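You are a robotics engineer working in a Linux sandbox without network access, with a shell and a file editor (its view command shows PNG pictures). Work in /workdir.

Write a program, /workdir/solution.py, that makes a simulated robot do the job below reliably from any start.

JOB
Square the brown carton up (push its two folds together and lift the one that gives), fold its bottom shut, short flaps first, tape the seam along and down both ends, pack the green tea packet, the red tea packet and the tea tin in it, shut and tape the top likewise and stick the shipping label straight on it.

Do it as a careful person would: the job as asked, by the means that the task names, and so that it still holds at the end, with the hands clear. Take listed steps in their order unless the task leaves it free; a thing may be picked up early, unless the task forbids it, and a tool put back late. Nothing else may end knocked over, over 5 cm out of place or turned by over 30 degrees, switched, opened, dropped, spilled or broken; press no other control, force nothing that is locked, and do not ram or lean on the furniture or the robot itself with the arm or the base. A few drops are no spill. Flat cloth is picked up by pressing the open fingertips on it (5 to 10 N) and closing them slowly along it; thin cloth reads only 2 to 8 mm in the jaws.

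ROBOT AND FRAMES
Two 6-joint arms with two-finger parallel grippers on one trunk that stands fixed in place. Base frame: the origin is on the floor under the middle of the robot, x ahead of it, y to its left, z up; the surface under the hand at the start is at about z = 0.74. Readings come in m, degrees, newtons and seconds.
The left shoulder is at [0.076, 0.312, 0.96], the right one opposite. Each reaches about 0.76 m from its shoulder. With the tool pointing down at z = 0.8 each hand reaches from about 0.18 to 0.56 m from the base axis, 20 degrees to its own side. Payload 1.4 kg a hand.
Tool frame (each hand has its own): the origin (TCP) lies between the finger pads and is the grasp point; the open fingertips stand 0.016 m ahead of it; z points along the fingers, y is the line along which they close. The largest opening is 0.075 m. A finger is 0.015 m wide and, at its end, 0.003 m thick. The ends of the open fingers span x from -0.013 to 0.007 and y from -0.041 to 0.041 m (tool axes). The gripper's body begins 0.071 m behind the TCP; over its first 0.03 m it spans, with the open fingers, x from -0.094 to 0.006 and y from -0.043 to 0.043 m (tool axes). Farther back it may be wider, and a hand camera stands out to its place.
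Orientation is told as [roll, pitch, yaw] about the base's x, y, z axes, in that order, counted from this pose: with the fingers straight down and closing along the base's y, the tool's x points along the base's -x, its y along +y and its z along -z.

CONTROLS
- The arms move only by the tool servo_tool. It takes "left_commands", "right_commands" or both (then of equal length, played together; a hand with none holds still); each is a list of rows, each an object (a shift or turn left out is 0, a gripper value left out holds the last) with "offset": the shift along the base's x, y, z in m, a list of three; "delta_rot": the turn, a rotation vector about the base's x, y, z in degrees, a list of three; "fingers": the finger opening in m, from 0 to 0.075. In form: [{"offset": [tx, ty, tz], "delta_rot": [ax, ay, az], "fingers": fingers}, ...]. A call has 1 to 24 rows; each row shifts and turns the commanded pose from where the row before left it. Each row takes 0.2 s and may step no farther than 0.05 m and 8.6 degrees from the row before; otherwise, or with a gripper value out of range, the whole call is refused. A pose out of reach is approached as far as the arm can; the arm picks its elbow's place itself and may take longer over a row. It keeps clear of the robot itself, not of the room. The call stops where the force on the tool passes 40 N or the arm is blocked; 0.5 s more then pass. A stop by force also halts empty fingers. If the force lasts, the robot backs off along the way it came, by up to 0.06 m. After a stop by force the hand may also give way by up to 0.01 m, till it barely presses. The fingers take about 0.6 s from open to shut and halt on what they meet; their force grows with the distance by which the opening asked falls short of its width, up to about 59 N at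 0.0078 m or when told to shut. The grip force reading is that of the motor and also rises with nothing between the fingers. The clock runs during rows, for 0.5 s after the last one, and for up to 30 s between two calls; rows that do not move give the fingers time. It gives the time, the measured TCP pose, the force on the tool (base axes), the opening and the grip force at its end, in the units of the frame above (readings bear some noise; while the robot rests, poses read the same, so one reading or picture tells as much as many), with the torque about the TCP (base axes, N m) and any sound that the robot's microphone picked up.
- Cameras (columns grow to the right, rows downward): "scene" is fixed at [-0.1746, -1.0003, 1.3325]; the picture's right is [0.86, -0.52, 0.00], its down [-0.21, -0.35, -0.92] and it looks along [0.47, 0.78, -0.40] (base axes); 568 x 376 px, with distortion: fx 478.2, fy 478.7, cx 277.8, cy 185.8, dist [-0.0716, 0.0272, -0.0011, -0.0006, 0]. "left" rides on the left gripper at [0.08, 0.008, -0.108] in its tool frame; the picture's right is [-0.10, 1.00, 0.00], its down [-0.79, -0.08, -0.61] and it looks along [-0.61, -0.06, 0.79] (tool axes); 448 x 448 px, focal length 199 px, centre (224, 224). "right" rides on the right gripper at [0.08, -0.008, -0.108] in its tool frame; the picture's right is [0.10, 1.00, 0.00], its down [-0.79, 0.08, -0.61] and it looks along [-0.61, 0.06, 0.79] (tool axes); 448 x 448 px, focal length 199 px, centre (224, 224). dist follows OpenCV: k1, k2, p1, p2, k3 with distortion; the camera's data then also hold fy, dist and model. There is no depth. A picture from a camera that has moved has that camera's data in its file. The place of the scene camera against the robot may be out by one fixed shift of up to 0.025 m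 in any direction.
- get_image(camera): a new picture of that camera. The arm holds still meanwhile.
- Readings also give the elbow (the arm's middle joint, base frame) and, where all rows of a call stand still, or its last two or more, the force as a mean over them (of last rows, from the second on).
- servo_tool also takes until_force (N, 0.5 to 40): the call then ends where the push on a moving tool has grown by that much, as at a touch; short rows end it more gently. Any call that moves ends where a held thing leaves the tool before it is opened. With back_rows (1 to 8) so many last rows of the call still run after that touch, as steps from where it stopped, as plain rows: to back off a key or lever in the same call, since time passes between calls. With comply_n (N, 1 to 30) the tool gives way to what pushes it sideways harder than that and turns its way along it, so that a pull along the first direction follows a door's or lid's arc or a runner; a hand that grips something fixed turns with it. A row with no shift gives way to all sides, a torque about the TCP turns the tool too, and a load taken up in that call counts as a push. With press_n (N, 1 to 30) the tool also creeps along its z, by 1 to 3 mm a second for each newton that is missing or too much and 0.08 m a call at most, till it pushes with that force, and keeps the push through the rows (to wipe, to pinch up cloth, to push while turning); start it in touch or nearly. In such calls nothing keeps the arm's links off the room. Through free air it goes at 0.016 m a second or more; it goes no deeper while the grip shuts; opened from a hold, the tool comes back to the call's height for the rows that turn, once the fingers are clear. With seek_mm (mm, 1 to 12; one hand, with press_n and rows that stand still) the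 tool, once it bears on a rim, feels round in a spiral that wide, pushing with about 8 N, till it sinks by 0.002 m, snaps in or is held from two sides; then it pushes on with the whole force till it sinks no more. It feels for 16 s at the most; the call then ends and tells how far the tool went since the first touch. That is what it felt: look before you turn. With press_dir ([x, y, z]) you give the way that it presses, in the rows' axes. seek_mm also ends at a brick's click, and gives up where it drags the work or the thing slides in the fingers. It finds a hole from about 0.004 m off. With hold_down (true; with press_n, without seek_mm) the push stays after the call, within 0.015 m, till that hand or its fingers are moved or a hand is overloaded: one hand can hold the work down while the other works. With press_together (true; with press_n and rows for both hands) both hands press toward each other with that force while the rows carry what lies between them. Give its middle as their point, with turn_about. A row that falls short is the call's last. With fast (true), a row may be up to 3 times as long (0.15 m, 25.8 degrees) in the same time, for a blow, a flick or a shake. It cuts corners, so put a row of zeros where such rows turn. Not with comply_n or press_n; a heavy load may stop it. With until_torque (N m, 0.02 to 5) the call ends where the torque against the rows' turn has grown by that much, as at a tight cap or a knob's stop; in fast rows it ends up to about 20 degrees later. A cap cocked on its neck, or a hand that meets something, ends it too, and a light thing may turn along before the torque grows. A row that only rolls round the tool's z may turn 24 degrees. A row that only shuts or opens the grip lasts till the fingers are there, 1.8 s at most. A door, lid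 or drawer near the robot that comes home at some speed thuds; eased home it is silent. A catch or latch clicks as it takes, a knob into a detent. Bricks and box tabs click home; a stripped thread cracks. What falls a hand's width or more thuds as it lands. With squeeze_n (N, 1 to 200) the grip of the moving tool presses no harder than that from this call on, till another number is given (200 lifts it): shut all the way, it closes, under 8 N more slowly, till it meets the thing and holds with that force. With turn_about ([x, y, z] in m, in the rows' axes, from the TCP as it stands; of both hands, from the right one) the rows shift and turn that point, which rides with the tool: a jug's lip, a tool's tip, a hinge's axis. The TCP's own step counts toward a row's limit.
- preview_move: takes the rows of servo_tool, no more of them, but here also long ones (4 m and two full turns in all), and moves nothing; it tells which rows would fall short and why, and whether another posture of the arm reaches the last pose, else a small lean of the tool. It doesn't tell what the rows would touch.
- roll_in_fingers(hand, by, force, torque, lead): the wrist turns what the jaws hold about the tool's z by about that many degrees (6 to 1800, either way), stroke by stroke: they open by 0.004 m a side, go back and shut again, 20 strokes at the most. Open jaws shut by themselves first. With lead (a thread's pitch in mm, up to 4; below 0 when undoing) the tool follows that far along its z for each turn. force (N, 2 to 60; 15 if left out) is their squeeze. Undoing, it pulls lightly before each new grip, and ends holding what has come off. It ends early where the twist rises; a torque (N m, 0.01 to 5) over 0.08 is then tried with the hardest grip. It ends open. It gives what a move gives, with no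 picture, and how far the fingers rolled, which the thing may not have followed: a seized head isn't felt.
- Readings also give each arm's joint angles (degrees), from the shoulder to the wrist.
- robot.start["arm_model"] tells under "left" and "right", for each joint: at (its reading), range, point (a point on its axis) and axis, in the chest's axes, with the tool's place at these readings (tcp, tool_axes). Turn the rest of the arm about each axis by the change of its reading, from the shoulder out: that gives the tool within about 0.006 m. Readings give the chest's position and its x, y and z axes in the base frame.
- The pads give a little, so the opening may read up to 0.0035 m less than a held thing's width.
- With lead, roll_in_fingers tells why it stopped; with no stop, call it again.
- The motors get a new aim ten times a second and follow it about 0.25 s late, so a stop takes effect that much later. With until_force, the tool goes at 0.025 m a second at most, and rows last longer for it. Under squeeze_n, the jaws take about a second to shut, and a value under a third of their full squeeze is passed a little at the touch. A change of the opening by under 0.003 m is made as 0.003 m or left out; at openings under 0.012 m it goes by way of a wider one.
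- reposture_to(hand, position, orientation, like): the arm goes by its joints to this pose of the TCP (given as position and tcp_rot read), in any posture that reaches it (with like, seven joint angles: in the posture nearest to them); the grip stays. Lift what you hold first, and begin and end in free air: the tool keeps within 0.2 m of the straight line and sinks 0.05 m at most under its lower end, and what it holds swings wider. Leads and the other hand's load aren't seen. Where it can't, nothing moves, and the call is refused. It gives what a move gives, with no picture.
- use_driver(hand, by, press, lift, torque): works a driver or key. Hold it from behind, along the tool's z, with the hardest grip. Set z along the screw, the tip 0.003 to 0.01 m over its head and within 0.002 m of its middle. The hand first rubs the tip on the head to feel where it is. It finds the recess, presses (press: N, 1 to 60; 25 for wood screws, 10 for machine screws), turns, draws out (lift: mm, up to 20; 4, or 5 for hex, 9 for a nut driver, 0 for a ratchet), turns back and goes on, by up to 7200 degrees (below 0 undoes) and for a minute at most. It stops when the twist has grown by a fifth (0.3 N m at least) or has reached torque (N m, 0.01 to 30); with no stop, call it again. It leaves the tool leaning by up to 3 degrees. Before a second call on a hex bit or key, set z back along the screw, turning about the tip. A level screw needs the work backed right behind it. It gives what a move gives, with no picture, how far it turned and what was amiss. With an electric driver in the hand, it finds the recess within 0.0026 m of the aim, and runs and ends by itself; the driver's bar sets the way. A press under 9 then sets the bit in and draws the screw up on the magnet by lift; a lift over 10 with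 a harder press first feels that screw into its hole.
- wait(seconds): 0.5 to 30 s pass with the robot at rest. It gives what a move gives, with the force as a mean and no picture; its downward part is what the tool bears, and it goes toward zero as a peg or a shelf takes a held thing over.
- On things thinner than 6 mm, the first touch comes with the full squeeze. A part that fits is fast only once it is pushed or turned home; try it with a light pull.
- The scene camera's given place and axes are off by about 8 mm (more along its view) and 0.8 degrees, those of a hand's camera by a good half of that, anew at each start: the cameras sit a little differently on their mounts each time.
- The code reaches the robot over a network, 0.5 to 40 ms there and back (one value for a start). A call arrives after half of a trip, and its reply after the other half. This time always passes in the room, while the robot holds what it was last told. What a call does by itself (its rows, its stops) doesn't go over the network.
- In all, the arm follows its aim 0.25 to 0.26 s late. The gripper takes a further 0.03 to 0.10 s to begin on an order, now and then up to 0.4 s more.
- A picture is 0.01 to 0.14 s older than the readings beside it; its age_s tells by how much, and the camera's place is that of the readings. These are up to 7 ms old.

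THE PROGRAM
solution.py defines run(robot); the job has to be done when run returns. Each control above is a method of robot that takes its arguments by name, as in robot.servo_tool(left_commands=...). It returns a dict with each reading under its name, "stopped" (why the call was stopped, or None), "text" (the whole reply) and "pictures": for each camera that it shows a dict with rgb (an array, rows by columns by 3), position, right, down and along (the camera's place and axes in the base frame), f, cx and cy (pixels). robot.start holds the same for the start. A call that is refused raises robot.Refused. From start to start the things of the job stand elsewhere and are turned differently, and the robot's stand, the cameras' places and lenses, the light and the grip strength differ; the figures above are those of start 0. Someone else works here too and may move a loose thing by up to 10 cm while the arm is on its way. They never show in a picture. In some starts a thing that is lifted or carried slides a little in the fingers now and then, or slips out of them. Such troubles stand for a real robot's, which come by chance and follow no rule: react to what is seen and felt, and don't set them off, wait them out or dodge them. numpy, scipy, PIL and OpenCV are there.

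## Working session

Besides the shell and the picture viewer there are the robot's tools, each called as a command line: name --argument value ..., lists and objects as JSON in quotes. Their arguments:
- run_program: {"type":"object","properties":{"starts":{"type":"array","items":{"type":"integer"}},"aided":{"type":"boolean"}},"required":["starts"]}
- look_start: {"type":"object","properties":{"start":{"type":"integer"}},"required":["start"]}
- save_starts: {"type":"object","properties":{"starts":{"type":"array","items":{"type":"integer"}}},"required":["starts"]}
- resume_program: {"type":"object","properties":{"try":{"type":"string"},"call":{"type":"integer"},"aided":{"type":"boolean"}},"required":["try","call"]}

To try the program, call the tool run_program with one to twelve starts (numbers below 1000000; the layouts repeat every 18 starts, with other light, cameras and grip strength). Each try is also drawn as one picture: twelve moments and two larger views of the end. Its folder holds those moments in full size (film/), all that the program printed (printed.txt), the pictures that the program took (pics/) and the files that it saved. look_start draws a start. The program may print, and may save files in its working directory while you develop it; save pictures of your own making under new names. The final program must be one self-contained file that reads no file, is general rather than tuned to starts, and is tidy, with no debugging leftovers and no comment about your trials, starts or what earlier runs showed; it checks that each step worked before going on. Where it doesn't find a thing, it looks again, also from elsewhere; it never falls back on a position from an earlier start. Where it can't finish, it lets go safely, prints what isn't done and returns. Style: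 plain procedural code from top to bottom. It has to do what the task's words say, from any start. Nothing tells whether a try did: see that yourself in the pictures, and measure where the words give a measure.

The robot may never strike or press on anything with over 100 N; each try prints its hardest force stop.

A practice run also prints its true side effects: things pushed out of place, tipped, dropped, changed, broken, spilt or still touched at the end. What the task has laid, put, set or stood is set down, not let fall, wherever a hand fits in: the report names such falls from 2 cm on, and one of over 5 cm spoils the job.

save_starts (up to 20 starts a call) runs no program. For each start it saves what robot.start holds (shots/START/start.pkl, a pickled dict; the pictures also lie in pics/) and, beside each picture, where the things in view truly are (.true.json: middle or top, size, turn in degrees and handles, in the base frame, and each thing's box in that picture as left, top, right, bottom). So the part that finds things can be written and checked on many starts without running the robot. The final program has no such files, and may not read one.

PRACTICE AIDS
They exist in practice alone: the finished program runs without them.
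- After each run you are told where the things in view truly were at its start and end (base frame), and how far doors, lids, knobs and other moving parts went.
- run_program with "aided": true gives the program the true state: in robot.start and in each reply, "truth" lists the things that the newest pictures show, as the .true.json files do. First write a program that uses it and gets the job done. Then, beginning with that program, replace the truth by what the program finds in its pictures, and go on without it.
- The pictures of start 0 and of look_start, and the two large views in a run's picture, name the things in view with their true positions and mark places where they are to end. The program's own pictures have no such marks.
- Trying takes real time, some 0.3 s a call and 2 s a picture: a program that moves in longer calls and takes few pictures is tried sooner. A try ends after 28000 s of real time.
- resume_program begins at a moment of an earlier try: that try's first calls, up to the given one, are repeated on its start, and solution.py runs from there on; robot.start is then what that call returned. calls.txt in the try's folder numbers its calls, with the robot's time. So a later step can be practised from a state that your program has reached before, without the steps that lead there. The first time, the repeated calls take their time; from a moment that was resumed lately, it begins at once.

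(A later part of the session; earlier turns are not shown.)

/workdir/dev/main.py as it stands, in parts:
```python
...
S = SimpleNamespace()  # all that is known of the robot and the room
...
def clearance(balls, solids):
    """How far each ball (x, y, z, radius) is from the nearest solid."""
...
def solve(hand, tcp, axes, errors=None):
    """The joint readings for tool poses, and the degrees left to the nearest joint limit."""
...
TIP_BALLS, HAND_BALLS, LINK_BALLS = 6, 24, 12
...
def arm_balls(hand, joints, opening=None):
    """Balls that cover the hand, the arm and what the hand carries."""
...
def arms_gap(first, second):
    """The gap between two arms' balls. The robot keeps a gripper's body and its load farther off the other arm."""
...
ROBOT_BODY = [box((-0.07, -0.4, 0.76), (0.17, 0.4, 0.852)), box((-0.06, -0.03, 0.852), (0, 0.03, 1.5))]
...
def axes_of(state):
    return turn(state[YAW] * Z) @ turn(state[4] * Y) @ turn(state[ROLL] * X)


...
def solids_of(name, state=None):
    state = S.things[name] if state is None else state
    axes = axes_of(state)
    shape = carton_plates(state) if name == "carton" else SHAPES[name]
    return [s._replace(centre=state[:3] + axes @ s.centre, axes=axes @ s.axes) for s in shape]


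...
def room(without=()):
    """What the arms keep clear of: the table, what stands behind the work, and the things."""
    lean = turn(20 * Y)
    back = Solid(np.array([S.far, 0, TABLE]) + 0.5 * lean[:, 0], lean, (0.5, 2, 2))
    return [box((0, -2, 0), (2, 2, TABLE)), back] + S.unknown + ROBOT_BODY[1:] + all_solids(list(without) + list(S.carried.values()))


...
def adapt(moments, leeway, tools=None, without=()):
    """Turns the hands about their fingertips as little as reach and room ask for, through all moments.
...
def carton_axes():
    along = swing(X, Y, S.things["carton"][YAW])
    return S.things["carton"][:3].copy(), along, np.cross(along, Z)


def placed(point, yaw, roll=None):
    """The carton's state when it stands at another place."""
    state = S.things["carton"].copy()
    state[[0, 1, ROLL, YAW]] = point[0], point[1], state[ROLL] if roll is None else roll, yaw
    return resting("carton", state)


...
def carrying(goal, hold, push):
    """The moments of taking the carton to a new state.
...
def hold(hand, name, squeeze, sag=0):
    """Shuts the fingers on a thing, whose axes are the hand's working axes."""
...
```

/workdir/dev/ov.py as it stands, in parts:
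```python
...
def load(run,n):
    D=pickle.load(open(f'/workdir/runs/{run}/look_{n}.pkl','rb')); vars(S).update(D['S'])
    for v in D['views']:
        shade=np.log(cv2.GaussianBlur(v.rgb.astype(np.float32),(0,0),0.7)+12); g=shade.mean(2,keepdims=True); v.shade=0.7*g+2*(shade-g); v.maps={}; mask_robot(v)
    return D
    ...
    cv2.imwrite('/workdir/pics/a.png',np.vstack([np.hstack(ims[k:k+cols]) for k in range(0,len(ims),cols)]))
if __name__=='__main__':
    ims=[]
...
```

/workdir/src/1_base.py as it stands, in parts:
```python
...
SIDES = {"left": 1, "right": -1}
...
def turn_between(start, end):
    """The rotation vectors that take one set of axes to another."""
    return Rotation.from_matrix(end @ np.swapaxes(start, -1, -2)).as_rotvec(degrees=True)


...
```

```bash
cd /workdir; sed -n 1,75p src/7_fold.py; for s in 91:388:412 99:440:472; do IFS=: read a b c <<< "$s"; echo == $a; awk -F'[][ ]' -v A=$b -v B=$c '$2>=A && $2<=B' runs/079_start$a/log.txt | grep -v " pic " | sed 's/\[[0-9 a-z|-]*|[0-9 a-z-]*\]//g' | cut -c1-190; done
```

```text
# ---------------------------------------------------------------- turning and folding the carton

def pinching(state, hold, gap, push, lean, rise=0):
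    """The shut fingertips of both hands are at the same point of the two short walls."""
    axes, moment = axes_of(state), dict(carton=state)
    for hand, side in SIDES.items():
        point = state[:3] + axes @ (hold + side * np.array([LENGTH / 2 + CARD / 2 + gap, -0.003, 0])) + rise * Z
        moment[hand] = Aim(point, turn(lean * axes[:, 0]) @ pointing(90, state[YAW] - 90 - side * 35, 0), -side * push * axes[:, 0], 0)
    return moment


def carrying(goal, hold, push):
    """The moments of taking the carton to a new state.

    Held off its middle, it swings most of a quarter turn; rolling the hands to and fro then leaves it level."""
    start = S.things["carton"].copy()
    goal = np.r_[goal[:WALLS], start[WALLS:]]
    shares = np.linspace(0, 1, 7)[1:]
    states = [resting("carton", start + share * (goal - start)) for share in shares]
    first, last = (state[:3] + axes_of(state) @ hold for state in (start, goal))
    swings = goal[ROLL] != start[ROLL]
    top = np.r_[last[:2], max(state[2] + (axes_of(state) @ hold)[2] for state in states) + (0.015 if swings else 0.003)]
    moments = [pinching(start, hold, 0.05, 0, 45, 0.1)] + [pinching(start, hold, *touch, 35) for touch in ((0.018, 0), (0, 0.5), (0, push))]
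    for share, state in zip(shares, states):
        state[:3] = first + share * (top - first) - axes_of(state) @ hold
        moments.append(pinching(state, hold, 0, push, 35))
    moments += [pinching(states[-1], hold, 0, push, lean) for lean in (80, 60, 65) if swings]
    lean = 65 if swings else 35
    return moments + [pinching(goal, hold, 0, push, lean, 0.005 * swings), pinching(goal, hold, 0.025, 0, lean, 0.005 * swings),
                      pinching(goal, hold, 0.055, 0, 45, 0.08)]


def carry(goal, hold, push):
    _, beside, touch, pinch, *way, down, loose, away = approach(lambda: carrying(goal, hold, push), dict.fromkeys(SIDES, ANY_WAY))
    move(beside)
    settle(*SIDES)
    for moments in filter(None, ([touch], [pinch], way[:2], way[2:4], way[4:6], way[6:7], way[7:])):
        move(*moments, step=0.008)
        trim(SIDES, 0.6, axes_of(S.things["carton"])[:, 0])
    move(down, step=0.006)
    move(loose, step=0.008)
    move(away)


def turn_over(roll, place, yaw):
    """Tumbles the carton away from the robot, quarter by quarter, till it has this roll."""
    for _ in range(6):
        state = S.things["carton"]
        latest = np.ceil(state[ROLL] / 90) * 90
        look("carton", [placed(state, state[YAW], angle) for angle in (latest, latest - 90)])
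        state, across = S.things["carton"], carton_axes()[2]
        if state[ROLL] == roll:
            return bring(place, yaw)
        if state[ROLL] == 90 and state[WALLS] < 72:
            square_up()
            continue
        hold = -0.035 * across if state[ROLL] % 180 else -0.05 * across - 0.011 * Z
        carry(placed(place, yaw, state[ROLL] + 90), hold @ axes_of(state), 5)
    raise Trouble("the carton does not turn over")


def astride(state, rise, opening=None):
    """Each hand's fingers reach down on both sides of a short bottom flap."""
    moment = dict(carton=state)
    for hand, flap in zip(SIDES, solids_of("carton", state)[7::3]):
        moment[hand] = Aim(flap.centre + (0.02 + rise) * Z, pointing(45, heading(flap.axes[:, 0]), 0), 0 * Z, opening)
    return moment


def straighten():
    """Takes the skewed standing carton by two flaps and bends it the other way, so that it springs back to square."""
    def plan():
        state, walls = S.things["carton"].copy(), S.things["carton"][WALLS]
        bent = [skewed(angle, 0.5) for angle in np.linspace(walls, walls + (90 - walls) / SET, 5)[1:]]
        return ([astride(state, rise, 0.04) for rise in (0.075, 0.04, 0)] + [astride(state, 0, 0) for state in bent]
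== 91
[390 639s] ##   look carton 0.4 slr 0.45 (426 -233 865) r180 p0 y124.5 w89.6  TRUE (426 -229 866) r180 p-0 y125.4 w89.6  cpu1
[390 639s] ##   adapt 6.8 cpu4
[391 648s] _over/carry/approach/travel/follow l e=[ 0  2 -2]/1 F=[1 0 1] g0 (426 -229 866) r180 p-0 y125.4 w89.6 
[392 653s] _over/carry/approach/travel/follow r e=[-79  32  48]/72 F=[-4  2 -1] g0 (426 -229 866) r180 p-0 y125.4 w89.6 
[393 657s] _over/carry/approach/travel/follow r e=[-2 -2  1]/0 F=[-4  3 -1] g0 (426 -229 866) r180 p-0 y125.4 w89.6 
[394 658s] turn_over/carry/approach/look/wait (426 -229 866) r180 p-0 y125.4 w89.6 
[397 658s] ##   look carton 0.7 slr 0.43 (425 -235 865) r180 p0 y125.0 w89.7  TRUE (426 -229 866) r180 p-0 y125.4 w89.6  cpu1
[398 660s] <lambda>/turn_over/carry/move l e=[ 0  4 -3]/1 F=[0 3 2] g0 r e=[-4  0  1]/1 F=[0 1 2] g0 (426 -229 866) r180 p-0 y125.4 w89.6 
[399 661s] ambda>/turn_over/carry/settle/move l e=[ 2 -2  3]/1 F=[0 3 1] g0 r e=[ 2 -2  0]/1 F=[0 1 2] g0 (426 -229 866) r180 p-0 y125.4 w89.6 
[400 662s] ambda>/turn_over/carry/settle/move l e=[ 0 -1  1]/1 F=[2 0 2] g0 r e=[2 0 0]/1 F=[ 2 -1  1] g0 (426 -229 866) r180 p-0 y125.4 w89.6 
[401 663s] ambda>/turn_over/carry/settle/move l e=[ 1 -1  1]/1 F=[0 0 0] g0 r e=[0 1 0]/0 F=[-1  0 -2] g0 (426 -229 866) r180 p-0 y125.4 w89.6 
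[402 664s] <lambda>/turn_over/carry/move l e=[ 0  3 -2]/1 F=[-3  5  1] g0 r e=[ 3 -1  0]/0 F=[ 4 -4 -2] g0 (426 -229 866) r180 p-0 y125.9 w89.6 
[403 665s] <lambda>/turn_over/carry/move l e=[-2  1 -2]/1 F=[-2  4  0] g0 r e=[ 2  0 -1]/0 F=[ 6 -7  0] g0 (426 -229 866) r180 p-0 y125.9 w89.6 
[404 667s] <lambda>/turn_over/carry/move l e=[-2  2 -1]/0 F=[-2  0 -1] g0 r e=[1 0 0]/1 F=[ 5 -7 -2] g0 (438 -242 879) r191 p-0 y118.5 w89.6 
[405 668s] <lambda>/turn_over/carry/move l e=[-2  1  0]/0 F=[-2  4 -3] g0 r e=[ 0 -1 -2]/0 F=[ 4 -7 -1] g0 (452 -258 887) r203 p-0 y108.4 w89.6 
[406 670s] <lambda>/turn_over/carry/move l e=[-4 -9  8]/3 F=[ 0  0 -3] g0 r e=[-6  6  0]/3 F=[ 3 -3 -1] g0 (450 -278 818) r270 p0 y85.3 w89.6 
[407 674s] <lambda>/turn_over/carry/move l e=[ 5 -8  7]/3 F=[-4  5 -1] g0 r e=[-1 12  5]/2 F=[-4  1 -2] g0 (450 -278 818) r270 p0 y85.3 w89.6 
[408 676s] <lambda>/turn_over/carry/move l e=[  2 -11   6]/1 F=[-4  3 -1] g0 r e=[-5 13  1]/1 F=[-4  2 -1] g0 (450 -278 818) r270 p0 y85.3 w89.6 
[409 679s] ##   STOP stopped in row 9 (right hand): the force on the tool passed its limit at 41 N (the readings are from after the
[409 679s] <lambda>/turn_over/carry/move l e=[ 11 -25  30]/6 F=[-1  2 -1] g0 r e=[-6 22 31]/6 F=[-2  1  7] g0 (450 -274 818) r270 p0 y85.3 w87.4 
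[409 679s] ## PRINT Could not turn the carton upright: the arm was stopped: stopped in row 9 (right hand): the force on the tool passed its limit at 41 N (the readings are from after the sto
[410 680s] back_off l e=[-5 14  0]/0 F=[ 3 -4  0] g0 r e=[  0 -18  -3]/2 F=[-3  4  0] g0 (451 -276 818) r270 p0 y84.8 w87.4 
[411 682s] back_off l e=[ 0  4 48]/0 F=[ 0 -1 -3] g0 r e=[-2 -2 49]/0 F=[ 0  0 -2] g0 (451 -276 818) r270 p0 y84.8 w87.4 
[412 683s] <lambda>/turn_over/look/wait (451 -276 818) r270 p0 y84.8 w87.4 
== 99
[440 699s] ##   look carton 0.4 slr 0.44 (427 -233 865) r180 p0 y123.2 w88.3  TRUE (418 -231 866) r180 p-0 y123.4 w87.9  cpu1
[440 699s] ##   adapt 6.4 cpu4
[441 708s] _over/carry/approach/travel/follow l e=[-3  3  0]/1 F=[0 1 1] g0 (418 -231 866) r180 p-0 y123.4 w87.9 
[442 713s] _over/carry/approach/travel/follow r e=[-16   6   9]/16 F=[-4  3 -1] g0 (418 -231 866) r180 p-0 y123.4 w87.9 
[443 715s] _over/carry/approach/travel/follow r e=[ 2 -2  0]/1 F=[-2  2 -1] g0 (418 -231 866) r180 p-0 y123.4 w87.9 
[444 716s] turn_over/carry/approach/look/wait (418 -231 866) r180 p-0 y123.4 w87.9 
[447 716s] ##   look carton 1.2 slr 0.45 (427 -232 865) r180 p0 y123.7 w87.8  TRUE (418 -231 866) r180 p0 y123.4 w87.9  cpu1
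[448 719s] <lambda>/turn_over/carry/move l e=[-3  6 -1]/1 F=[-1  4  1] g0 r e=[-1 -1  2]/1 F=[0 1 1] g0 (418 -231 866) r180 p0 y123.4 w87.9 
[449 719s] ambda>/turn_over/carry/settle/move l e=[ 1 -2  2]/1 F=[0 3 1] g0 r e=[ 2 -1 -2]/1 F=[ 1 -3  0] g0 (418 -231 866) r180 p0 y123.4 w87.9 
[450 720s] ambda>/turn_over/carry/settle/move l e=[ 2 -1  2]/1 F=[0 0 0] g0 r e=[1 1 0]/1 F=[ 4 -3 -1] g0 (418 -231 866) r180 p0 y123.4 w87.9 
[451 721s] ambda>/turn_over/carry/settle/move l e=[0 0 0]/0 F=[0 1 0] g0 r e=[0 1 0]/0 F=[-1  0 -2] g0 (418 -231 866) r180 p0 y123.4 w87.9 
[452 722s] <lambda>/turn_over/carry/move l e=[-2  2 -3]/1 F=[-3  4  1] g0 r e=[ 3 -3  0]/1 F=[ 2 -6 -1] g0 (418 -231 866) r180 p-0 y123.9 w87.9 
[453 723s] <lambda>/turn_over/carry/move l e=[-2  1 -3]/1 F=[-3  3 -1] g0 r e=[ 2 -1  0]/0 F=[ 5 -6  0] g0 (414 -231 867) r180 p0 y126.1 w87.9 
[454 725s] <lambda>/turn_over/carry/move l e=[-1  3 -1]/0 F=[-1 -1 -1] g0 r e=[ 1  0 -1]/1 F=[ 5 -7 -1] g0 (428 -243 878) r190 p-0 y118.1 w87.9 
[455 726s] <lambda>/turn_over/carry/move l e=[-1  1  1]/1 F=[-2  4 -3] g0 r e=[ 1 -1 -1]/0 F=[ 4 -8 -1] g0 (442 -259 887) r205 p-0 y109.2 w87.9 
[456 728s] <lambda>/turn_over/carry/move l e=[-5 -8  9]/3 F=[ 0 -1 -3] g0 r e=[-4  7  0]/3 F=[ 2 -2  0] g0 (331 -273 820) r260 p2 y99.8 w87.9 
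[457 732s] <lambda>/turn_over/carry/move l e=[ 5 -7 10]/3 F=[-4  4 -1] g0 r e=[-2 11  8]/2 F=[-5  2 -1] g0 (311 -285 815) r247 p1 y92.4 w87.9 
[458 734s] <lambda>/turn_over/carry/move l e=[  1 -10   4]/1 F=[-5  4 -1] g0 r e=[-5 12  1]/1 F=[-4  2  0] g0 (311 -285 814) r247 p1 y92.4 w87.9 
[459 736s] <lambda>/turn_over/carry/move l e=[  1 -10  -1]/1 F=[0 0 1] g0 r e=[-4 12  0]/1 F=[0 0 2] g0 (311 -285 814) r247 p1 y92.4 w87.9 
[460 738s] <lambda>/turn_over/carry/move l e=[  1   1 -12]/3 F=[ 3 -4 -1] g0 r e=[ 1 -2 -3]/4 F=[-4  4  0] g0 (311 -285 814) r247 p1 y92.4 w87.9 
[461 739s] <lambda>/turn_over/carry/move l e=[  2  -1 -12]/3 F=[ 3 -4  0] g0 r e=[-1  0 -7]/4 F=[ 1 -2 -1] g0 (311 -286 814) r247 p1 y92.4 w87.9 
[462 740s] <lambda>/turn_over/look/wait (311 -286 814) r247 p1 y92.4 w87.9 
[465 740s] ##   look carton inf slr 0.13 (301 -306 818) r270 p0 y87.5 w88.8  TRUE (311 -286 814) r247 p1 y92.4 w87.9  cpu2
[466 744s] ver/look/glance/face/travel/follow r e=[ 2 -1  0]/1 F=[ 1 -1  0] g0 (311 -286 814) r247 p1 y92.4 w87.9 
[467 745s] lambda>/turn_over/look/glance/wait (311 -286 815) r247 p1 y92.4 w87.9 
[468 745s] ##   look carton inf slrr 0.16 (301 -286 818) r270 p0 y88.6 w87.6  TRUE (311 -286 815) r247 p1 y92.4 w87.9  cpu2
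[469 748s] ver/look/glance/face/travel/follow l e=[-1  0  2]/1 F=[-1  5 -2] g0 (310 -286 815) r248 p1 y92.3 w87.9 
[470 750s] lambda>/turn_over/look/glance/wait (310 -286 815) r248 p1 y92.3 w87.9 
[471 750s] ##   look carton inf slrrl 0.15 (301 -286 818) r270 p0 y87.2 w87.4  TRUE (310 -286 815) r247 p1 y92.3 w87.9  cpu2
[471 750s] ## PRINT Could not turn the carton upright: the carton was not found.
[472 752s] <lambda>/turn_over/look/wait (310 -286 815) r247 p1 y92.3 w87.9 
```

```bash
cd /workdir; cat src/4_motion.py
```

```text
# ---------------------------------------------------------------- moving

def between(rows, times):
    return np.array([np.interp(times, np.arange(len(rows)), column) for column in rows.T]).T


def send(paths, openings, options):
    """Makes one call out of the first rows of joint angles. Gives how many of them it got through, and what ended it early."""
    paths = {hand: np.vstack([S.sent[hand], path[:24]]) for hand, path in paths.items()}
    parts, commands = 1, {}
    for hand, path in paths.items():
        _, tcp, axes = arm(hand, path, NOMINAL)
        length = np.maximum(np.linalg.norm(np.diff(tcp, axis=0), axis=1) / 0.045, np.linalg.norm(turn_between(axes[:-1], axes[1:]), axis=1) / 8)
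        parts = np.maximum(parts, np.ceil(length).astype(int))
    times = np.concatenate([k + np.linspace(0, 1, count + 1)[1:] for k, count in enumerate(parts)])[:24]
    rows = {hand: between(path, np.r_[0, times]) for hand, path in paths.items()}
    for hand in paths:
        _, tcp, axes = arm(hand, rows[hand], NOMINAL)
        commands[hand + "_commands"] = [{"offset": shift.tolist(), "delta_rot": twist.tolist()}
                                        for shift, twist in zip(np.diff(tcp, axis=0), turn_between(axes[:-1], axes[1:]))]
        for row, time in zip(commands[hand + "_commands"], times):
            opening = openings[hand][int(np.ceil(time)) - 1]
            if opening is not None:
                row["fingers"] = S.opening[hand] = float(opening)
    S.reply = S.robot.servo_tool(**commands, **options)
    S.heard += str(S.reply.get("heard") or "")
    if S.reply["stopped"]:
        S.sent.update({hand: read_joints(hand) for hand in paths})
        row = re.search(r"row (\d+)", S.reply["stopped"])
        return int(np.r_[0, times][int(row[1]) - 1 if row else 0]), S.reply["stopped"]
    short = re.findall(r"(left|right) hand out of reach.*?row (\d+).*?short by ([\d.]+) m", S.reply["text"])
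    last = int(short[0][1]) if short else len(times)  # a row that falls short ends the call
    S.sent.update({hand: rows[hand][last] for hand in paths})
    for hand, _, miss in short:
        length = np.linalg.norm(commands[hand + "_commands"][last - 1]["offset"]) + 1e-6
        S.sent[hand] = between(rows[hand], [last - min(float(miss) / length, 1)])[0]
    return int(times[last - 1]), "a row fell short" if short else None


def play(paths, openings, **options):
    """Sends the arms along rows of joint angles. Gives why they were stopped, or None."""
    rows = {hand: [] for hand in paths}
    for hand, path in paths.items():
        for joints in path:
            S.trend[hand] = np.clip(S.trend[hand] + (joints - S.joints[hand]) / 0.8, -1, 1)
            S.joints[hand] = joints
            rows[hand].append(joints + FRICTION_LAG * S.trend[hand])
    done, hitches = 0, 0
    while done < len(path):
        count, stopped = send({hand: rows[hand][done:] for hand in paths}, {hand: openings[hand][done:] for hand in paths}, options)
        done, hitches = done + count, hitches + bool(stopped)
        check_grips()
        if stopped and (hitches > 4 or not re.search("held thing|fell short", stopped)):  # "held thing": fingers came off the carton
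            for hand in paths:
                resume_from_reading(hand)
            return stopped
    return None


def check_grips():
    """Notes where the carried things are now. One that has slipped out lies below that place."""
    for hand, name in list(S.carried.items()):
        S.things[name] = state_of(*where(hand))
        if S.reply[hand + "_finger_gap"] < S.opening[hand] - 0.01:
            S.things[name][2:5] = GUN_HEIGHT if name == "tape gun" else BOARD_TOP, 0, 0
            forget_load(hand)
            raise Trouble(f"the {name} slipped out of the fingers")


def forget_load(hand):
    S.carried.pop(hand, None)
    S.load[hand] = np.zeros((0, 4))


def resume_from_reading(hand):
    S.sent[hand] = S.joints[hand] = read_joints(hand)
    S.bias[hand], S.trend[hand], S.aim[hand] = np.zeros(6), np.zeros(6), Aim(*where(hand))


def loaded(hand, joints, forces):
    """The joint angles to ask for so that the working point bears with these forces."""
    points = tool_at(hand, joints[:, None] + 0.01 * np.eye(7, 6))[0]
    torques = np.einsum("njk,nk->nj", (points[:, :6] - points[:, 6:]) / np.radians(0.01), forces)
    return joints + np.degrees(torques / STIFFNESS)


def move(*moments, step=0.025, stoppable=False, **options):
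    """Leads the hands in straight lines through the aims of the moments.

    A moment is a dict with an aim for each moving hand and, where that changes, the carton's state."""
    legs = {hand: [S.aim[hand]] + [moment[hand] for moment in moments] for hand in SIDES if hand in moments[0]}
    counts = 1
    for leg in legs.values():
        counts = np.maximum(counts, [int(max(np.linalg.norm(b.point - a.point) / step, np.linalg.norm(b.force - a.force) / 3,
                                             np.linalg.norm(turn_between(a.axes, b.axes)) / min(7, 400 * step)) + 0.99)
                                     for a, b in zip(leg, leg[1:])])
    rows, openings = {}, {}
    for hand, leg in legs.items():
        points, axes, forces, openings[hand] = [], [], [], []
        for a, b, count in zip(leg, leg[1:], counts):
            share = np.linspace(0, 1, count + 1)[1:, None]
            points.append(a.point + share * (b.point - a.point))
            axes.append(turn(share * turn_between(a.axes, b.axes)) @ a.axes)
            forces.append(a.force + share * (b.force - a.force))
            openings[hand] += [b.opening] * count
        joints, spare = joints_for(hand, np.vstack(points), np.vstack(axes))
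        if spare.min() < -2:
            raise Trouble(f"the {hand} hand cannot reach")
        rows[hand] = np.clip(loaded(hand, joints, np.vstack(forces)) + S.bias[hand], LOWEST - 5 * np.eye(6)[2], HIGHEST)
    S.aim.update({hand: leg[-1]._replace(opening=None) for hand, leg in legs.items()})
    S.push.update({hand: leg[-1].force for hand, leg in legs.items()})
    stopped = play(rows, openings, **options)
    if "carton" in moments[-1]:
        S.things["carton"] = moments[-1]["carton"].copy()
    if stopped and not stoppable:
        raise Trouble(f"the arm was stopped: {stopped}")
    return stopped


def use(hand, point=FINGERTIP, frame=EYE):
    """Makes another point and other axes of the tool the ones that aims refer to."""
    old_point, old_frame = S.tool[hand]
    axes = S.aim[hand].axes @ old_frame.T
    S.aim[hand] = S.aim[hand]._replace(point=S.aim[hand].point + axes @ (point - old_point), axes=axes @ frame)
    S.tool[hand] = point, frame


def shifted(hand, shift, force=0 * Z, opening=None):
    return Aim(S.aim[hand].point + shift, S.aim[hand].axes, force, opening)


def withdraw(hands, length):
    """Draws hands back along their fingers, and toward the robot where they would not reach."""
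    moment = {}
    for hand in hands:
        point, axes = S.aim[hand][:2]
        ends = point - length * axes @ S.tool[hand][1][2] + np.linspace(0, 0.6, 7)[:, None] * length * unit((FEET[hand] - point) * [1, 1, 0])
        moment[hand] = Aim(ends[np.argmax(np.minimum(joints_for(hand, ends, np.array([axes] * 7))[1], 3))], axes)
    move(moment)


def trim(hands, gain=0.8, bearing=None):
    """Corrects for how far the hands are off their aims, but not in a direction where they bear."""
    for hand in hands:
        point, axes = S.aim[hand][:2]
        if bearing is not None:
            point = point + bearing * ((where(hand)[0] - point) @ bearing)
        S.bias[hand] = np.clip(S.bias[hand] + gain * (joints_for(hand, point, axes)[0] - read_joints(hand)), -6, 6)


def lag(hand):
    return np.linalg.norm(where(hand)[0] - S.aim[hand].point)


def settle(*hands):
    """Brings hands that are in free air onto their aims."""
    for _ in range(3):
        if max(map(lag, hands)) < 0.0015:
            break
        trim(hands)
        move({hand: S.aim[hand] for hand in hands})


def creep(hand, aim, stride=0.02, near_enough=0):
    """Leads a hand straight to its aim in short strides, and gives up where something is in the way."""
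    start, way = S.aim[hand], aim.point - S.aim[hand].point
    count = int(np.linalg.norm(way) / stride) + 1
    for share in np.arange(1, count + 1) / count:
        axes = turn(share * turn_between(start.axes, aim.axes)) @ start.axes
        move({hand: Aim(start.point + share * way, axes, aim.force * (share == 1))}, step=0.01)
        point = where(hand)[0]
        if lag(hand) > 0.006 and (aim.point - point) @ unit(way) < near_enough:
            return
        if (S.aim[hand].point - point) @ unit(way) > 0.012 or lag(hand) > 0.025:
            raise Trouble(f"something is in the {hand} hand's way")
        trim([hand], 0.7, unit(way))


def grip(hand, opening, **options):
    """Opens or shuts the fingers and gives the gap that they reach."""
    play({hand: [S.joints[hand]] * 4}, {hand: [opening] * 4}, **options)
    return S.reply[hand + "_finger_gap"]


def wait(seconds):
    parts = int(np.ceil(seconds / 30))
    for _ in range(parts):
        S.reply = S.robot.wait(seconds=seconds / parts)


def room(without=()):
    """What the arms keep clear of: the table, what stands behind the work, and the things."""
    lean = turn(20 * Y)
    back = Solid(np.array([S.far, 0, TABLE]) + 0.5 * lean[:, 0], lean, (0.5, 2, 2))
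    return [box((0, -2, 0), (2, 2, TABLE)), back] + S.unknown + ROBOT_BODY[1:] + all_solids(list(without) + list(S.carried.values()))


def freedom(hand, joints, solids, opening=None):
    """How far an arm at these joint angles is from the solids and from the other arm."""
    balls = arm_balls(hand, joints, opening)
    plinth = clearance(balls[..., :-LINK_BALLS, :], ROBOT_BODY[:1]).min(-1)
    return np.minimum(np.minimum(clearance(balls, solids).min(-1), plinth), arms_gap(balls, arm_balls(OTHER[hand], read_joints(OTHER[hand]))))


def route(hand, goal, opening):
    """A short smooth way in joint angles that keeps clear of everything, or None."""
    start, solids, random = read_joints(hand), room(), np.random.default_rng(0)
    opening = max(opening or 0, S.opening[hand])
    share = np.linspace(0, 1, 33)[:, None]
    blend = np.hstack([(1 - share) ** 3, 3 * share * (1 - share) ** 2, 3 * share ** 2 * (1 - share), share ** 3])
    ends = freedom(hand, np.array([start, goal]), solids, opening) - 0.004
    needed = np.minimum(0.03, np.minimum(ends[0] + 0.2 * share[:, 0] ** 1.5, ends[1] + 0.2 * (1 - share[:, 0]) ** 1.5))
    controls = np.linspace(start, goal, 4)[None]
    for attempt in range(30):
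        ways = blend @ controls
        lack = np.maximum(needed - freedom(hand, ways, solids, opening), 0).sum(1)
        lack += np.maximum(np.maximum(LOWEST - ways, ways - HIGHEST).max((1, 2)) - 2, 0) / 100
        best = np.argmin(lack * 1e4 + np.linalg.norm(np.diff(ways, axis=1), axis=2).sum(1))
        if lack[best] == 0:
            return ways[best]
        controls = controls[best] + random.normal(size=(24, 4, 6)) * [[0], [1], [1], [0]] * random.uniform(0, 25, (24, 1, 1))
        controls[0] = np.linalg.lstsq(blend, ways[best], rcond=None)[0]
    return None


def travel(moment):
    """Takes the hands through free air to their aims, one after the other."""
    aims = {hand: moment[hand] for hand in SIDES if hand in moment}
    waiting = dict(aims)
    for k, hand in enumerate(list(aims) * 3):
        if hand not in waiting:
            continue
        other, (goal, spare) = OTHER[hand], joints_for(hand, *aims[hand][:2])
        if spare < -2:
            raise Trouble(f"the {hand} hand cannot reach")
        taken = arms_gap(arm_balls(hand, goal, aims[hand].opening), arm_balls(other, read_joints(other))) < 0.002
        way = None if taken else route(hand, goal, aims[hand].opening)
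        if way is not None:
            follow(hand, way, waiting.pop(hand).opening)
        elif (k > 0 or other not in aims) and not S.push[other].any():
            park(other)
            waiting |= {other: aims[other]} if other in aims else {}
    if waiting:
        raise Trouble("no free way for the arm")


def follow(hand, way, opening=None):
    speed = 5 if hand in S.carried else 7
    length = np.r_[0, np.cumsum(np.abs(np.diff(way, axis=0)).max(1) + 1e-6)]
    marks = length[-1] * (1 - np.cos(np.linspace(0, np.pi, int(1.3 * length[-1] / speed) + 3)[1:])) / 2
    rows = between(way, np.interp(marks, length, np.arange(len(way))))
    S.bias[hand], S.aim[hand] = np.zeros(6), Aim(*tool_at(hand, way[-1]))
    stopped = play({hand: rows}, {hand: [opening] * len(rows)})
    if not stopped and lag(hand) > 0.012 and S.carried.get(hand) != "tape gun":
        S.sent[hand] = S.joints[hand] = read_joints(hand)  # a row that fell short has shifted the commanded pose
        stopped = play({hand: np.linspace(S.joints[hand], way[-1], 4)[1:]}, {hand: [None] * 3})
    if stopped:
        raise Trouble(f"the arm was stopped: {stopped}")


def park(hand):
    """Draws an arm back to its own side."""
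    way = route(hand, np.array([SIDES[hand] * 15, -25, 105, 60, 90, 0]), None)
    if way is None:
        raise Trouble("no free way for the arm")
    follow(hand, way)


def adapt(moments, leeway, tools=None, without=()):
    """Turns the hands about their fingertips as little as reach and room ask for, through all moments.

    `leeway` gives for each hand the turns (in its axes) that cost 1 each. Gives the cost and the tools."""
    tools = {hand: S.tool[hand] if hand in S.carried else (FINGERTIP, EYE) for hand in leeway} | (tools or {})
    solids = room(["carton", *without]) + ROBOT_BODY[:1]
    cartons = [solids_of("carton", moment.get("carton")) for moment in moments]
    columns = np.cumsum([0] + [len(turns) for turns in leeway.values()])

    def tool_for(hand, shares):
        twist = np.broadcast_to(EYE, (len(shares), 3, 3))
        for share, vector in zip(shares.T, leeway[hand]):
            twist = turn(-share[:, None] * vector) @ twist
        return FINGERTIP + twist @ (tools[hand][0] - FINGERTIP), twist @ tools[hand][1]

    def cost(trials):
        total, balls = (trials ** 2).sum(1), {}
        for hand, first, last in zip(leeway, columns, columns[1:]):
            point, frame = tool_for(hand, trials[:, first:last])
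            opening = S.opening[hand]
            for k, moment in enumerate(moments):
                if hand in moment:
                    opening = opening if moment[hand].opening is None else moment[hand].opening
                    axes = moment[hand].axes @ np.swapaxes(frame, 1, 2)
                    joints, spare = solve(hand, moment[hand].point - apply(axes, point), axes)
                    balls[hand, k] = arm_balls(hand, joints, opening)
                    gap = clearance(balls[hand, k][:, TIP_BALLS:HAND_BALLS], cartons[k] + solids).min(1)
                    gap = np.minimum(gap, clearance(balls[hand, k][:, -LINK_BALLS:], cartons[k] + solids[:-1]).min(1) - 0.01)
                    gap = np.minimum(gap, clearance(balls[hand, k][:, 2:TIP_BALLS], solids[1:]).min(1) + 0.006)
                    if (OTHER[hand], k) in balls:
                        gap = np.minimum(gap, arms_gap(balls[hand, k], balls[OTHER[hand], k]) + 0.002)
                    total += (np.maximum(8 - spare, 0) / 2) ** 2 + (np.maximum(0.008 - gap, 0) / 0.003) ** 2
        return total

    random, best = np.random.default_rng(0), np.zeros((1, columns[-1]))
    for scale in (1, 1, 0.7, 0.5, 0.35, 0.25, 0.15, 0.1):
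        if not columns[-1] or cost(best[:1])[0] < 0.3:
            break
        spread = scale * random.normal(size=(120, columns[-1])) * (random.random((120, columns[-1])) < 0.7)
        trials = np.vstack([best, best[random.integers(len(best), size=120)] + spread])
        best = trials[np.argsort(cost(trials))[:5]]
    return cost(best[:1])[0], {hand: tuple(part[0] for part in tool_for(hand, best[:1, first:last]))
                               for hand, first, last in zip(leeway, columns, columns[1:])}


def turn_hands(moments, leeway, tools=None, without=()):
    for hand, tool in adapt(moments, leeway, tools, without)[1].items():
        use(hand, *tool)


def face(hand, target, distance, near=None, slant=Z):
    """Takes a hand's camera to where it sees the target from about a slant, with joint angles near the given ones."""
    random, near = np.random.default_rng(0), read_joints(hand) if near is None else near
    tilt, toward, roll, stretch = random.uniform([0, -180, -180, 0.75], [65, 180, 180, 1.25], (12000, 4)).T
    sight = pointing(tilt, toward, roll)
    axes, aslant = sight @ turn(7 * Y), np.degrees(np.arccos(-sight[:, :, 2] @ unit(slant)))
    joints, spare = solve(hand, target - apply(axes, S.mount[hand][0] + (distance * stretch)[:, None] * unit(Z - 0.12 * X)), axes)
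    cost = (((joints - near) / [30, 40, 40, 40, 40, 50]) ** 2).sum(1) + ((stretch - 1) / 0.15) ** 2 + 1000 * (spare < 5)
    cost += (aslant / (40 if slant is Z else 12)) ** 4
    best = np.argsort(cost)[:300]
    cost = cost[best] + 1000 * np.maximum(0.04 - freedom(hand, joints[best], room()), 0)
    travel({hand: Aim(*tool_at(hand, joints[best[cost.argmin()]]))})


def glance(hand, target, distance, near=None):
    face(hand, target, distance, near)
    wait(0.5)
    return snap(hand)


def back_off():
    """Takes the hands out of touch: first against the way they pushed, then up."""
    for step in ("sideways", "up", "up"):
        paths = {}
        for hand in SIDES:
            resume_from_reading(hand)
            if step == "sideways":
                ways = [-0.015 * unit(S.push[hand] * [1, 1, 0] + 1e-6 * Z)]
            else:
                ways = [0.05 * unit(Z * rise - reading(hand)[1][:, 2]) for rise in (20, 1, 0.2)]
            if freedom(hand, S.joints[hand], room()) < 0.03 and (step == "up" or S.push[hand][:2].any()):
                joints, spare = joints_for(hand, S.aim[hand].point + ways, np.array([S.aim[hand].axes] * len(ways)))
                best = np.argmax(np.minimum(freedom(hand, joints, room()), 0) + np.minimum(spare, 0) - 0.01 * np.arange(len(ways)))
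                paths[hand] = np.linspace(S.joints[hand], np.clip(joints[best], LOWEST, HIGHEST), 6)[1:]
        if paths:
            play(paths, {hand: [None] * 5 for hand in paths})
    for hand in SIDES:
        resume_from_reading(hand)
        S.push[hand] = 0 * Z
```

```bash
cd /workdir; cat > dev/cy.py <<'E'
import sys,glob,re; sys.path.insert(0,'/workdir/dev')
from ov import *
for run in sorted(glob.glob('/workdir/runs/%s_start*'%sys.argv[1])):
    L=open(run+'/log.txt').read().split('\n')
    out=[]
    for i,l in enumerate(L):
        if 'turn_over/carry/approach/look/wait' in l or 'bring/carry/approach/look/wait' in l:
            j=next(k for k in range(i,len(L)) if 'look carton' in L[k]); n=int(L[j][1:].split()[0])
            try: D=pickle.load(open(f'{run}/look_{n}.pkl','rb'))
            except: continue
            st=D['S']['things']['carton']
            if round(st[3])%360!=int(sys.argv[2]) or st[7]<80: continue
            t=[turn_between(EYE,D['S']['tool'][h][1]).round() for h in SIDES]
            mv=[x for x in L[j:j+18] if 'carry/move' in x][3:8]
            print(run[-8:],n,'y%.0f'%st[5],st[:2].round(2),*t,' '.join(re.findall(r' (r\d+) p',x)[0] for x in mv if re.findall(r' (r\d+) p',x)))
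            break
E
python dev/cy.py 079 180; python dev/cy.py 076 180; grep -n "def arm_balls" -A32 src/1_base.py
```

```text
start100 398 y124 [ 0.41 -0.24] [  2. -13.   9.] [-11.  -1.   3.] r190 r207 r259 r283 r268
start101 433 y123 [ 0.43 -0.23] [  4. -12.  10.] [-9.  4.  7.] r189 r205 r272 r281 r267
start103 394 y123 [ 0.38 -0.24] [  3. -12.  11.] [-10.   6.  -0.] r188 r204 r311 r282 r277
_start90 423 y125 [ 0.42 -0.21] [  4. -12.   9.] [-9.  2.  5.] r189 r206 r287 r296 r277
_start91 397 y125 [ 0.43 -0.23] [-24.   5. -59.] [-12.   2.  -6.] r191 r203 r270 r270 r270
_start93 403 y122 [ 0.42 -0.23] [  1. -13.   9.] [-9.  9. -1.] r191 r205 r308 r286 r279
_start95 399 y122 [ 0.42 -0.22] [  5. -10.  17.] [-9.  1.  5.] r190 r206 r309 r289 r273
_start96 403 y124 [ 0.42 -0.25] [-13.  -9. -64.] [-14.  -0.  -2.] r188 r202 r270 r270 r270
_start97 406 y124 [ 0.37 -0.23] [  5. -13.   5.] [-11.   2.   1.] r190 r208 r271 r292 r271
_start98 425 y122 [ 0.42 -0.23] [  1. -13.  10.] [-8.  3. -0.] r190 r205 r259 r287 r273
_start99 447 y123 [ 0.43 -0.23] [-21.   4. -57.] [-11.   5. -14.] r190 r205 r260 r247 r247
_start74 477 y124 [ 0.43 -0.22] [ 4. -9. 13.] [-9.  2.  5.] r189 r206 r306 r273 r272
_start77 445 y125 [ 0.42 -0.21] [  4. -10.   9.] [-10.   4.   4.] r189 r205 r305 r291 r274
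_start81 441 y123 [ 0.43 -0.24] [ -2. -10.  17.] [-12.   1.  -5.] r191 r204 r319 r281 r280
_start82 396 y123 [ 0.42 -0.24] [ -2. -15.   6.] [-9.  2.  1.] r189 r208 r258 r272 r267
_start84 427 y124 [ 0.43 -0.24] [ 1. -8. 21.] [-12.   3.  -5.] r190 r204 r309 r285 r282
_start85 393 y121 [ 0.38 -0.23] [  2. -10.  12.] [-11.   3.  -7.] r188 r205 r305 r280 r278
_start86 428 y123 [ 0.44 -0.24] [-1. -8. 22.] [ -9.  11. -32.] r190 r203 r324 r288 r283
_start87 436 y126 [ 0.43 -0.24] [  1. -10.  16.] [-14.   1.  -3.] r190 r205 r296 r282 r279
_start88 462 y124 [ 0.41 -0.22] [  2. -10.  15.] [-9.  1. -0.] r189 r205 r309 r279 r274
_start89 440 y123 [ 0.42 -0.23] [  4. -11.   4.] [-10.   2.  -1.] r191 r206 r292 r295 r276
203:def arm_balls(hand, joints, opening=None):
204-    """Balls that cover the hand, the arm and what the hand carries."""
205-    points, tcp, axes = arm(hand, joints)
206-    local = np.vstack([hand_balls(S.opening[hand] if opening is None else opening), [0, 0, 0, 0.035], S.load[hand]])
207-    centres = [tcp[..., None, :] + local[:, :3] @ np.swapaxes(axes, -1, -2)]
208-    centres[0][..., HAND_BALLS - 1, :] = points[-1] - 0.066 * swing(axes[..., 0], -axes[..., 1], joints[..., 5:])
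209-    radii = list(local[:, 3])
210-    points.insert(2, points[1] + FOREARM_OFFSET * swing(Z, swing(X, Y, joints[..., :1]), joints[..., 1:2] + joints[..., 2:3] - 90))
211-    for start, end, count, radius in zip(points, points[1:], (4, 1, 5, 2), (0.045, 0.045, 0.04, 0.04)):
212-        share = np.linspace(0, 1, count + 1)[1:, None]
213-        centres.append(start[..., None, :] + share * (end - start)[..., None, :])
214-        radii += [radius] * count
215-    centres = np.concatenate(centres, -2)
216-    return np.concatenate([centres, np.broadcast_to(radii, centres.shape[:-1])[..., None]], -1)
217-
218-
219-def arms_gap(first, second):
220-    """The gap between two arms' balls. The robot keeps a gripper's body and its load farther off the other arm."""
221-    gap = ball_gap(first, second)
222-    for balls, links in ((first, second[..., -LINK_BALLS:, :]), (second, first[..., -LINK_BALLS:, :])):
223-        body, load = balls[..., 14:16, :], balls[..., HAND_BALLS:-LINK_BALLS, :]
224-        gap = np.min([gap, ball_gap(body, links) - 0.075, ball_gap(body, links[..., 3:4, :]) - 0.11, ball_gap(load, links) - 0.045], 0)
225-    return gap
226-
227-
```

```bash
cd /workdir; sed -n 165,202p src/1_base.py; cat dev/d2.py | head -70
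```

```text
    """The working point and axes: those of the fingertips, or of what the hand carries."""
    _, tcp, axes = arm(hand, joints)
    point, frame = S.tool[hand]
    return tcp + axes @ point, axes @ frame


def joints_for(hand, points, axes):
    point, frame = S.tool[hand]
    return solve(hand, points - axes @ frame.T @ point, axes @ frame.T)


def reading(hand):
    axes = Rotation.from_euler("xyz", S.reply[hand + "_tcp_rot"], degrees=True).as_matrix() * [-1, 1, -1]
    return np.array(S.reply[hand + "_position"]), axes


def read_joints(hand):
    return solve(hand, *reading(hand), NOMINAL)[0]


def where(hand):
    return tool_at(hand, read_joints(hand))


# An arm's balls: first the fingers' ends, then the rest of the hand with the wrist's motor, its load, and last the links.
TIP_BALLS, HAND_BALLS, LINK_BALLS = 6, 24, 12


def hand_balls(opening):
    finger = [(-0.002, 0.002, 0.010, 0.006), (-0.006, 0.003, -0.003, 0.010), (-0.013, 0.005, -0.022, 0.014),
              (-0.004, 0.009, -0.052, 0.015), (-0.035, 0.009, -0.055, 0.015)]
    balls = [(x, side * (opening / 2 + y), z, radius) for x, y, z, radius in finger for side in (-1, 1)]
    balls += [(x, y, -0.087, 0.02) for x in (-0.075, -0.044, -0.013) for y in (-0.025, 0.025)]
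    balls += [(-0.044, 0, z, 0.035) for z in (-0.12, -0.155, -0.19)]
    balls += [(0.015, 0, -0.115, 0.012), (0.05, 0, -0.115, 0.012), (0.086, -0.009, -0.115, 0.019), (0.086, 0.009, -0.115, 0.019)]
    return np.array(balls)


import sys; sys.path.insert(0,'/workdir/dev')
from dry import *
import os
A,B=map(int,os.environ.get('K','1,99').split(','))
def f():
    if A>2: S.things['carton'][WALLS]=90; S.things['carton']=placed(S.spot if A<8 else S.packing_spot,90 if A<8 else 100,90 if A==3 else 180 if A<8 else 360)
    if A>4: S.things['carton'][BOTTOM[2:]]=88
    if A>5: S.things['carton'][BOTTOM[:2]]=53 if A==6 else 90
    if A==7: S.things['carton'][YAW]=122
    if A>10:
        for n in ITEMS: S.things[n][:2]=S.spot[:2]
    if A>11: S.things['carton'][TOP[2:]]=88
    if A>12: S.things['carton'][TOP[:2]]=53 if A==13 else 90
    if A>13: S.things["carton"][YAW]=122; S.things["carton"][:2]=S.taping_spot[:2]
    if os.environ.get('RETRY'): S.things['carton'][BOTTOM[:2]]=53,35
    S.things['carton']=resting('carton',S.things['carton'])
    for k,(n,s) in enumerate(STEPS):
        if A<=k<=B: OUT.append('#%d'%k); s()
for st in map(int,sys.argv[1:]): dry(st,f)
```

```bash
cd /workdir; cat > dev/cz.py <<'E'
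import sys; sys.path.insert(0,'/workdir/dev')
from ov import *
import main as M
def report(moments,tools,without=()):
    solids=room(['carton',*without])+ROBOT_BODY[:1]
    for k,m in enumerate(moments):
        B={}; o=[]
        for h in tools:
            if h not in m: continue
            p,f=tools[h]; axes=m[h].axes@f.T; j,sp=solve(h,m[h].point-axes@p,axes); B[h]=b=arm_balls(h,j,m[h].opening if m[h].opening is not None else 0)
            c=clearance(b[TIP_BALLS:HAND_BALLS],solids_of('carton',m.get('carton'))); r=clearance(b[TIP_BALLS:HAND_BALLS],solids); l=clearance(b[-LINK_BALLS:],solids_of('carton',m.get('carton'))+solids[:-1])
            o.append('%s sp%.0f c%.0f(b%d) r%.0f(b%d) l%.0f'%(h[0],sp,c.min()*1000,c.argmin()+6,r.min()*1000,r.argmin()+6,l.min()*1000))
        if len(B)==2: o.append('arms %.0f'%(arms_gap(B['left'],B['right'])*1000))
        print('  ',k,*o)
if __name__=='__main__':
  for a in sys.argv[1].split(','):
    D=load(*a.split(':')); S.things['carton'][3:5]=180,0
    st=S.things['carton']; hold=-0.05*carton_axes()[2]-0.011*Z
    ms=carrying(placed(S.packing_spot,100,270),hold@axes_of(st),5)
    for lw in ([15*X,15*Y,30*Z],[15*X,15*Y,10*Z]):
        c,t=adapt(ms,dict.fromkeys(SIDES,lw)); print(a,round(c,1),[turn_between(EYE,t[h][1]).round() for h in SIDES])
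    report(ms,t)
E
grep -n "turn_over(" src/9_run.py; python dev/cz.py 079_start91:397,079_start96:403,079_start99:447
```

```text
6:         ("turn its bottom up", lambda: turn_over(180, S.spot, 90)),
10:         ("turn the carton upright", lambda: turn_over(360, S.packing_spot, PACKING_YAW)),
079_start91:397 6.8 [array([-24.,   5., -59.]), array([-12.,   2.,  -6.])]
079_start91:397 5.0 [array([ -5., -17.,  11.]), array([-14.,   1., -11.])]
   0 l sp34 c112(b6) r132(b22) l121 r sp12 c98(b7) r172(b21) l192 arms 114
   1 l sp38 c39(b6) r11(b22) l108 r sp34 c26(b7) r90(b21) l101 arms 99
   2 l sp39 c21(b6) r11(b22) l102 r sp34 c10(b9) r94(b21) l90 arms 94
   3 l sp39 c21(b6) r11(b22) l102 r sp34 c10(b9) r94(b21) l90 arms 94
   4 l sp44 c22(b8) r25(b22) l103 r sp34 c17(b9) r104(b21) l99 arms 103
   5 l sp50 c25(b8) r40(b22) l108 r sp35 c24(b7) r115(b21) l111 arms 114
   6 l sp54 c33(b8) r58(b22) l117 r sp35 c25(b7) r127(b21) l119 arms 126
   7 l sp59 c35(b6) r76(b22) l126 r sp36 c21(b7) r126(b22) l117 arms 138
   8 l sp63 c33(b6) r95(b22) l129 r sp37 c14(b7) r123(b22) l107 arms 152
   9 l sp61 c29(b6) r115(b22) l124 r sp39 c8(b7) r121(b22) l87 arms 166
   10 l sp23 c33(b8) r163(b11) l117 r sp11 c25(b7) r195(b23) l119 arms 163
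   11 l sp42 c35(b6) r169(b22) l128 r sp34 c19(b7) r177(b22) l114 arms 181
   12 l sp38 c35(b6) r180(b22) l126 r sp28 c21(b7) r189(b21) l117 arms 178
   13 l sp46 c38(b6) r138(b22) l130 r sp40 c25(b7) r149(b6) l122 arms 199
   14 l sp54 c57(b6) r130(b11) l148 r sp36 c41(b7) r134(b6) l135 arms 211
   15 l sp65 c128(b6) r149(b22) l177 r sp38 c105(b22) r181(b6) l189 arms 205
079_start96:403 6.4 [array([-13.,  -9., -64.]), array([-14.,  -0.,  -2.])]
079_start96:403 2.2 [array([ -3., -16.,   2.]), array([-12.,   4.,   0.])]
   0 l sp39 c109(b6) r130(b22) l118 r sp9 c97(b7) r160(b21) l190 arms 100
   1 l sp43 c32(b8) r9(b22) l104 r sp24 c27(b9) r78(b21) l104 arms 86
   2 l sp44 c15(b8) r9(b22) l96 r sp24 c11(b9) r80(b21) l93 arms 82
   3 l sp44 c15(b8) r9(b22) l96 r sp24 c11(b9) r80(b21) l93 arms 82
   4 l sp49 c14(b8) r22(b22) l98 r sp24 c21(b9) r91(b21) l103 arms 93
   5 l sp55 c21(b8) r38(b22) l104 r sp25 c27(b7) r103(b21) l116 arms 104
   6 l sp60 c30(b8) r56(b22) l114 r sp26 c25(b7) r114(b21) l121 arms 117
   7 l sp65 c32(b6) r74(b22) l124 r sp27 c21(b7) r126(b21) l116 arms 130
   8 l sp62 c30(b6) r94(b22) l126 r sp28 c14(b7) r127(b22) l102 arms 145
   9 l sp58 c25(b6) r114(b22) l119 r sp30 c7(b7) r122(b22) l80 arms 160
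   10 l sp14 c30(b8) r156(b11) l114 r sp14 c25(b7) r207(b23) l121 arms 164
   11 l sp38 c32(b6) r166(b22) l125 r sp37 c18(b7) r166(b22) l113 arms 179
   12 l sp33 c32(b6) r177(b22) l124 r sp32 c21(b7) r178(b22) l116 arms 177
   13 l sp42 c36(b6) r129(b11) l128 r sp43 c25(b7) r145(b22) l120 arms 195
   14 l sp51 c54(b6) r121(b13) l144 r sp39 c42(b7) r154(b14) l133 arms 206
   15 l sp64 c125(b6) r147(b22) l174 r sp35 c107(b22) r180(b22) l192 arms 199
079_start99:447 6.4 [array([-21.,   4., -57.]), array([-11.,   5., -14.])]
079_start99:447 2.3 [array([ -3., -16.,   5.]), array([-12.,   4.,   2.])]
   0 l sp41 c110(b6) r130(b22) l122 r sp10 c96(b7) r192(b21) l189 arms 113
   1 l sp45 c34(b8) r9(b22) l108 r sp27 c27(b9) r75(b21) l105 arms 98
   2 l sp46 c17(b8) r9(b22) l97 r sp27 c11(b9) r78(b21) l94 arms 93
   3 l sp46 c17(b8) r9(b22) l97 r sp27 c11(b9) r78(b21) l94 arms 93
   4 l sp51 c15(b8) r23(b22) l99 r sp27 c21(b9) r89(b21) l103 arms 103
   5 l sp57 c22(b8) r40(b22) l105 r sp27 c26(b7) r100(b21) l116 arms 113
   6 l sp61 c31(b8) r57(b22) l115 r sp28 c25(b7) r112(b21) l121 arms 124
   7 l sp66 c33(b6) r76(b22) l125 r sp29 c20(b7) r123(b21) l115 arms 137
   8 l sp64 c30(b6) r95(b22) l126 r sp30 c14(b7) r130(b22) l101 arms 150
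   9 l sp59 c25(b6) r115(b22) l120 r sp32 c7(b7) r126(b22) l80 arms 164
   10 l sp14 c31(b8) r169(b11) l115 r sp12 c25(b7) r215(b22) l121 arms 167
   11 l sp38 c32(b6) r168(b22) l126 r sp36 c18(b7) r167(b22) l112 arms 182
   12 l sp33 c33(b6) r179(b22) l125 r sp30 c20(b7) r179(b22) l115 arms 179
   13 l sp43 c36(b6) r139(b22) l128 r sp41 c24(b7) r147(b22) l119 arms 198
   14 l sp52 c54(b6) r129(b15) l145 r sp37 c42(b7) r160(b22) l133 arms 209
   15 l sp63 c125(b6) r149(b22) l174 r sp37 c106(b7) r182(b22) l192 arms 202
```

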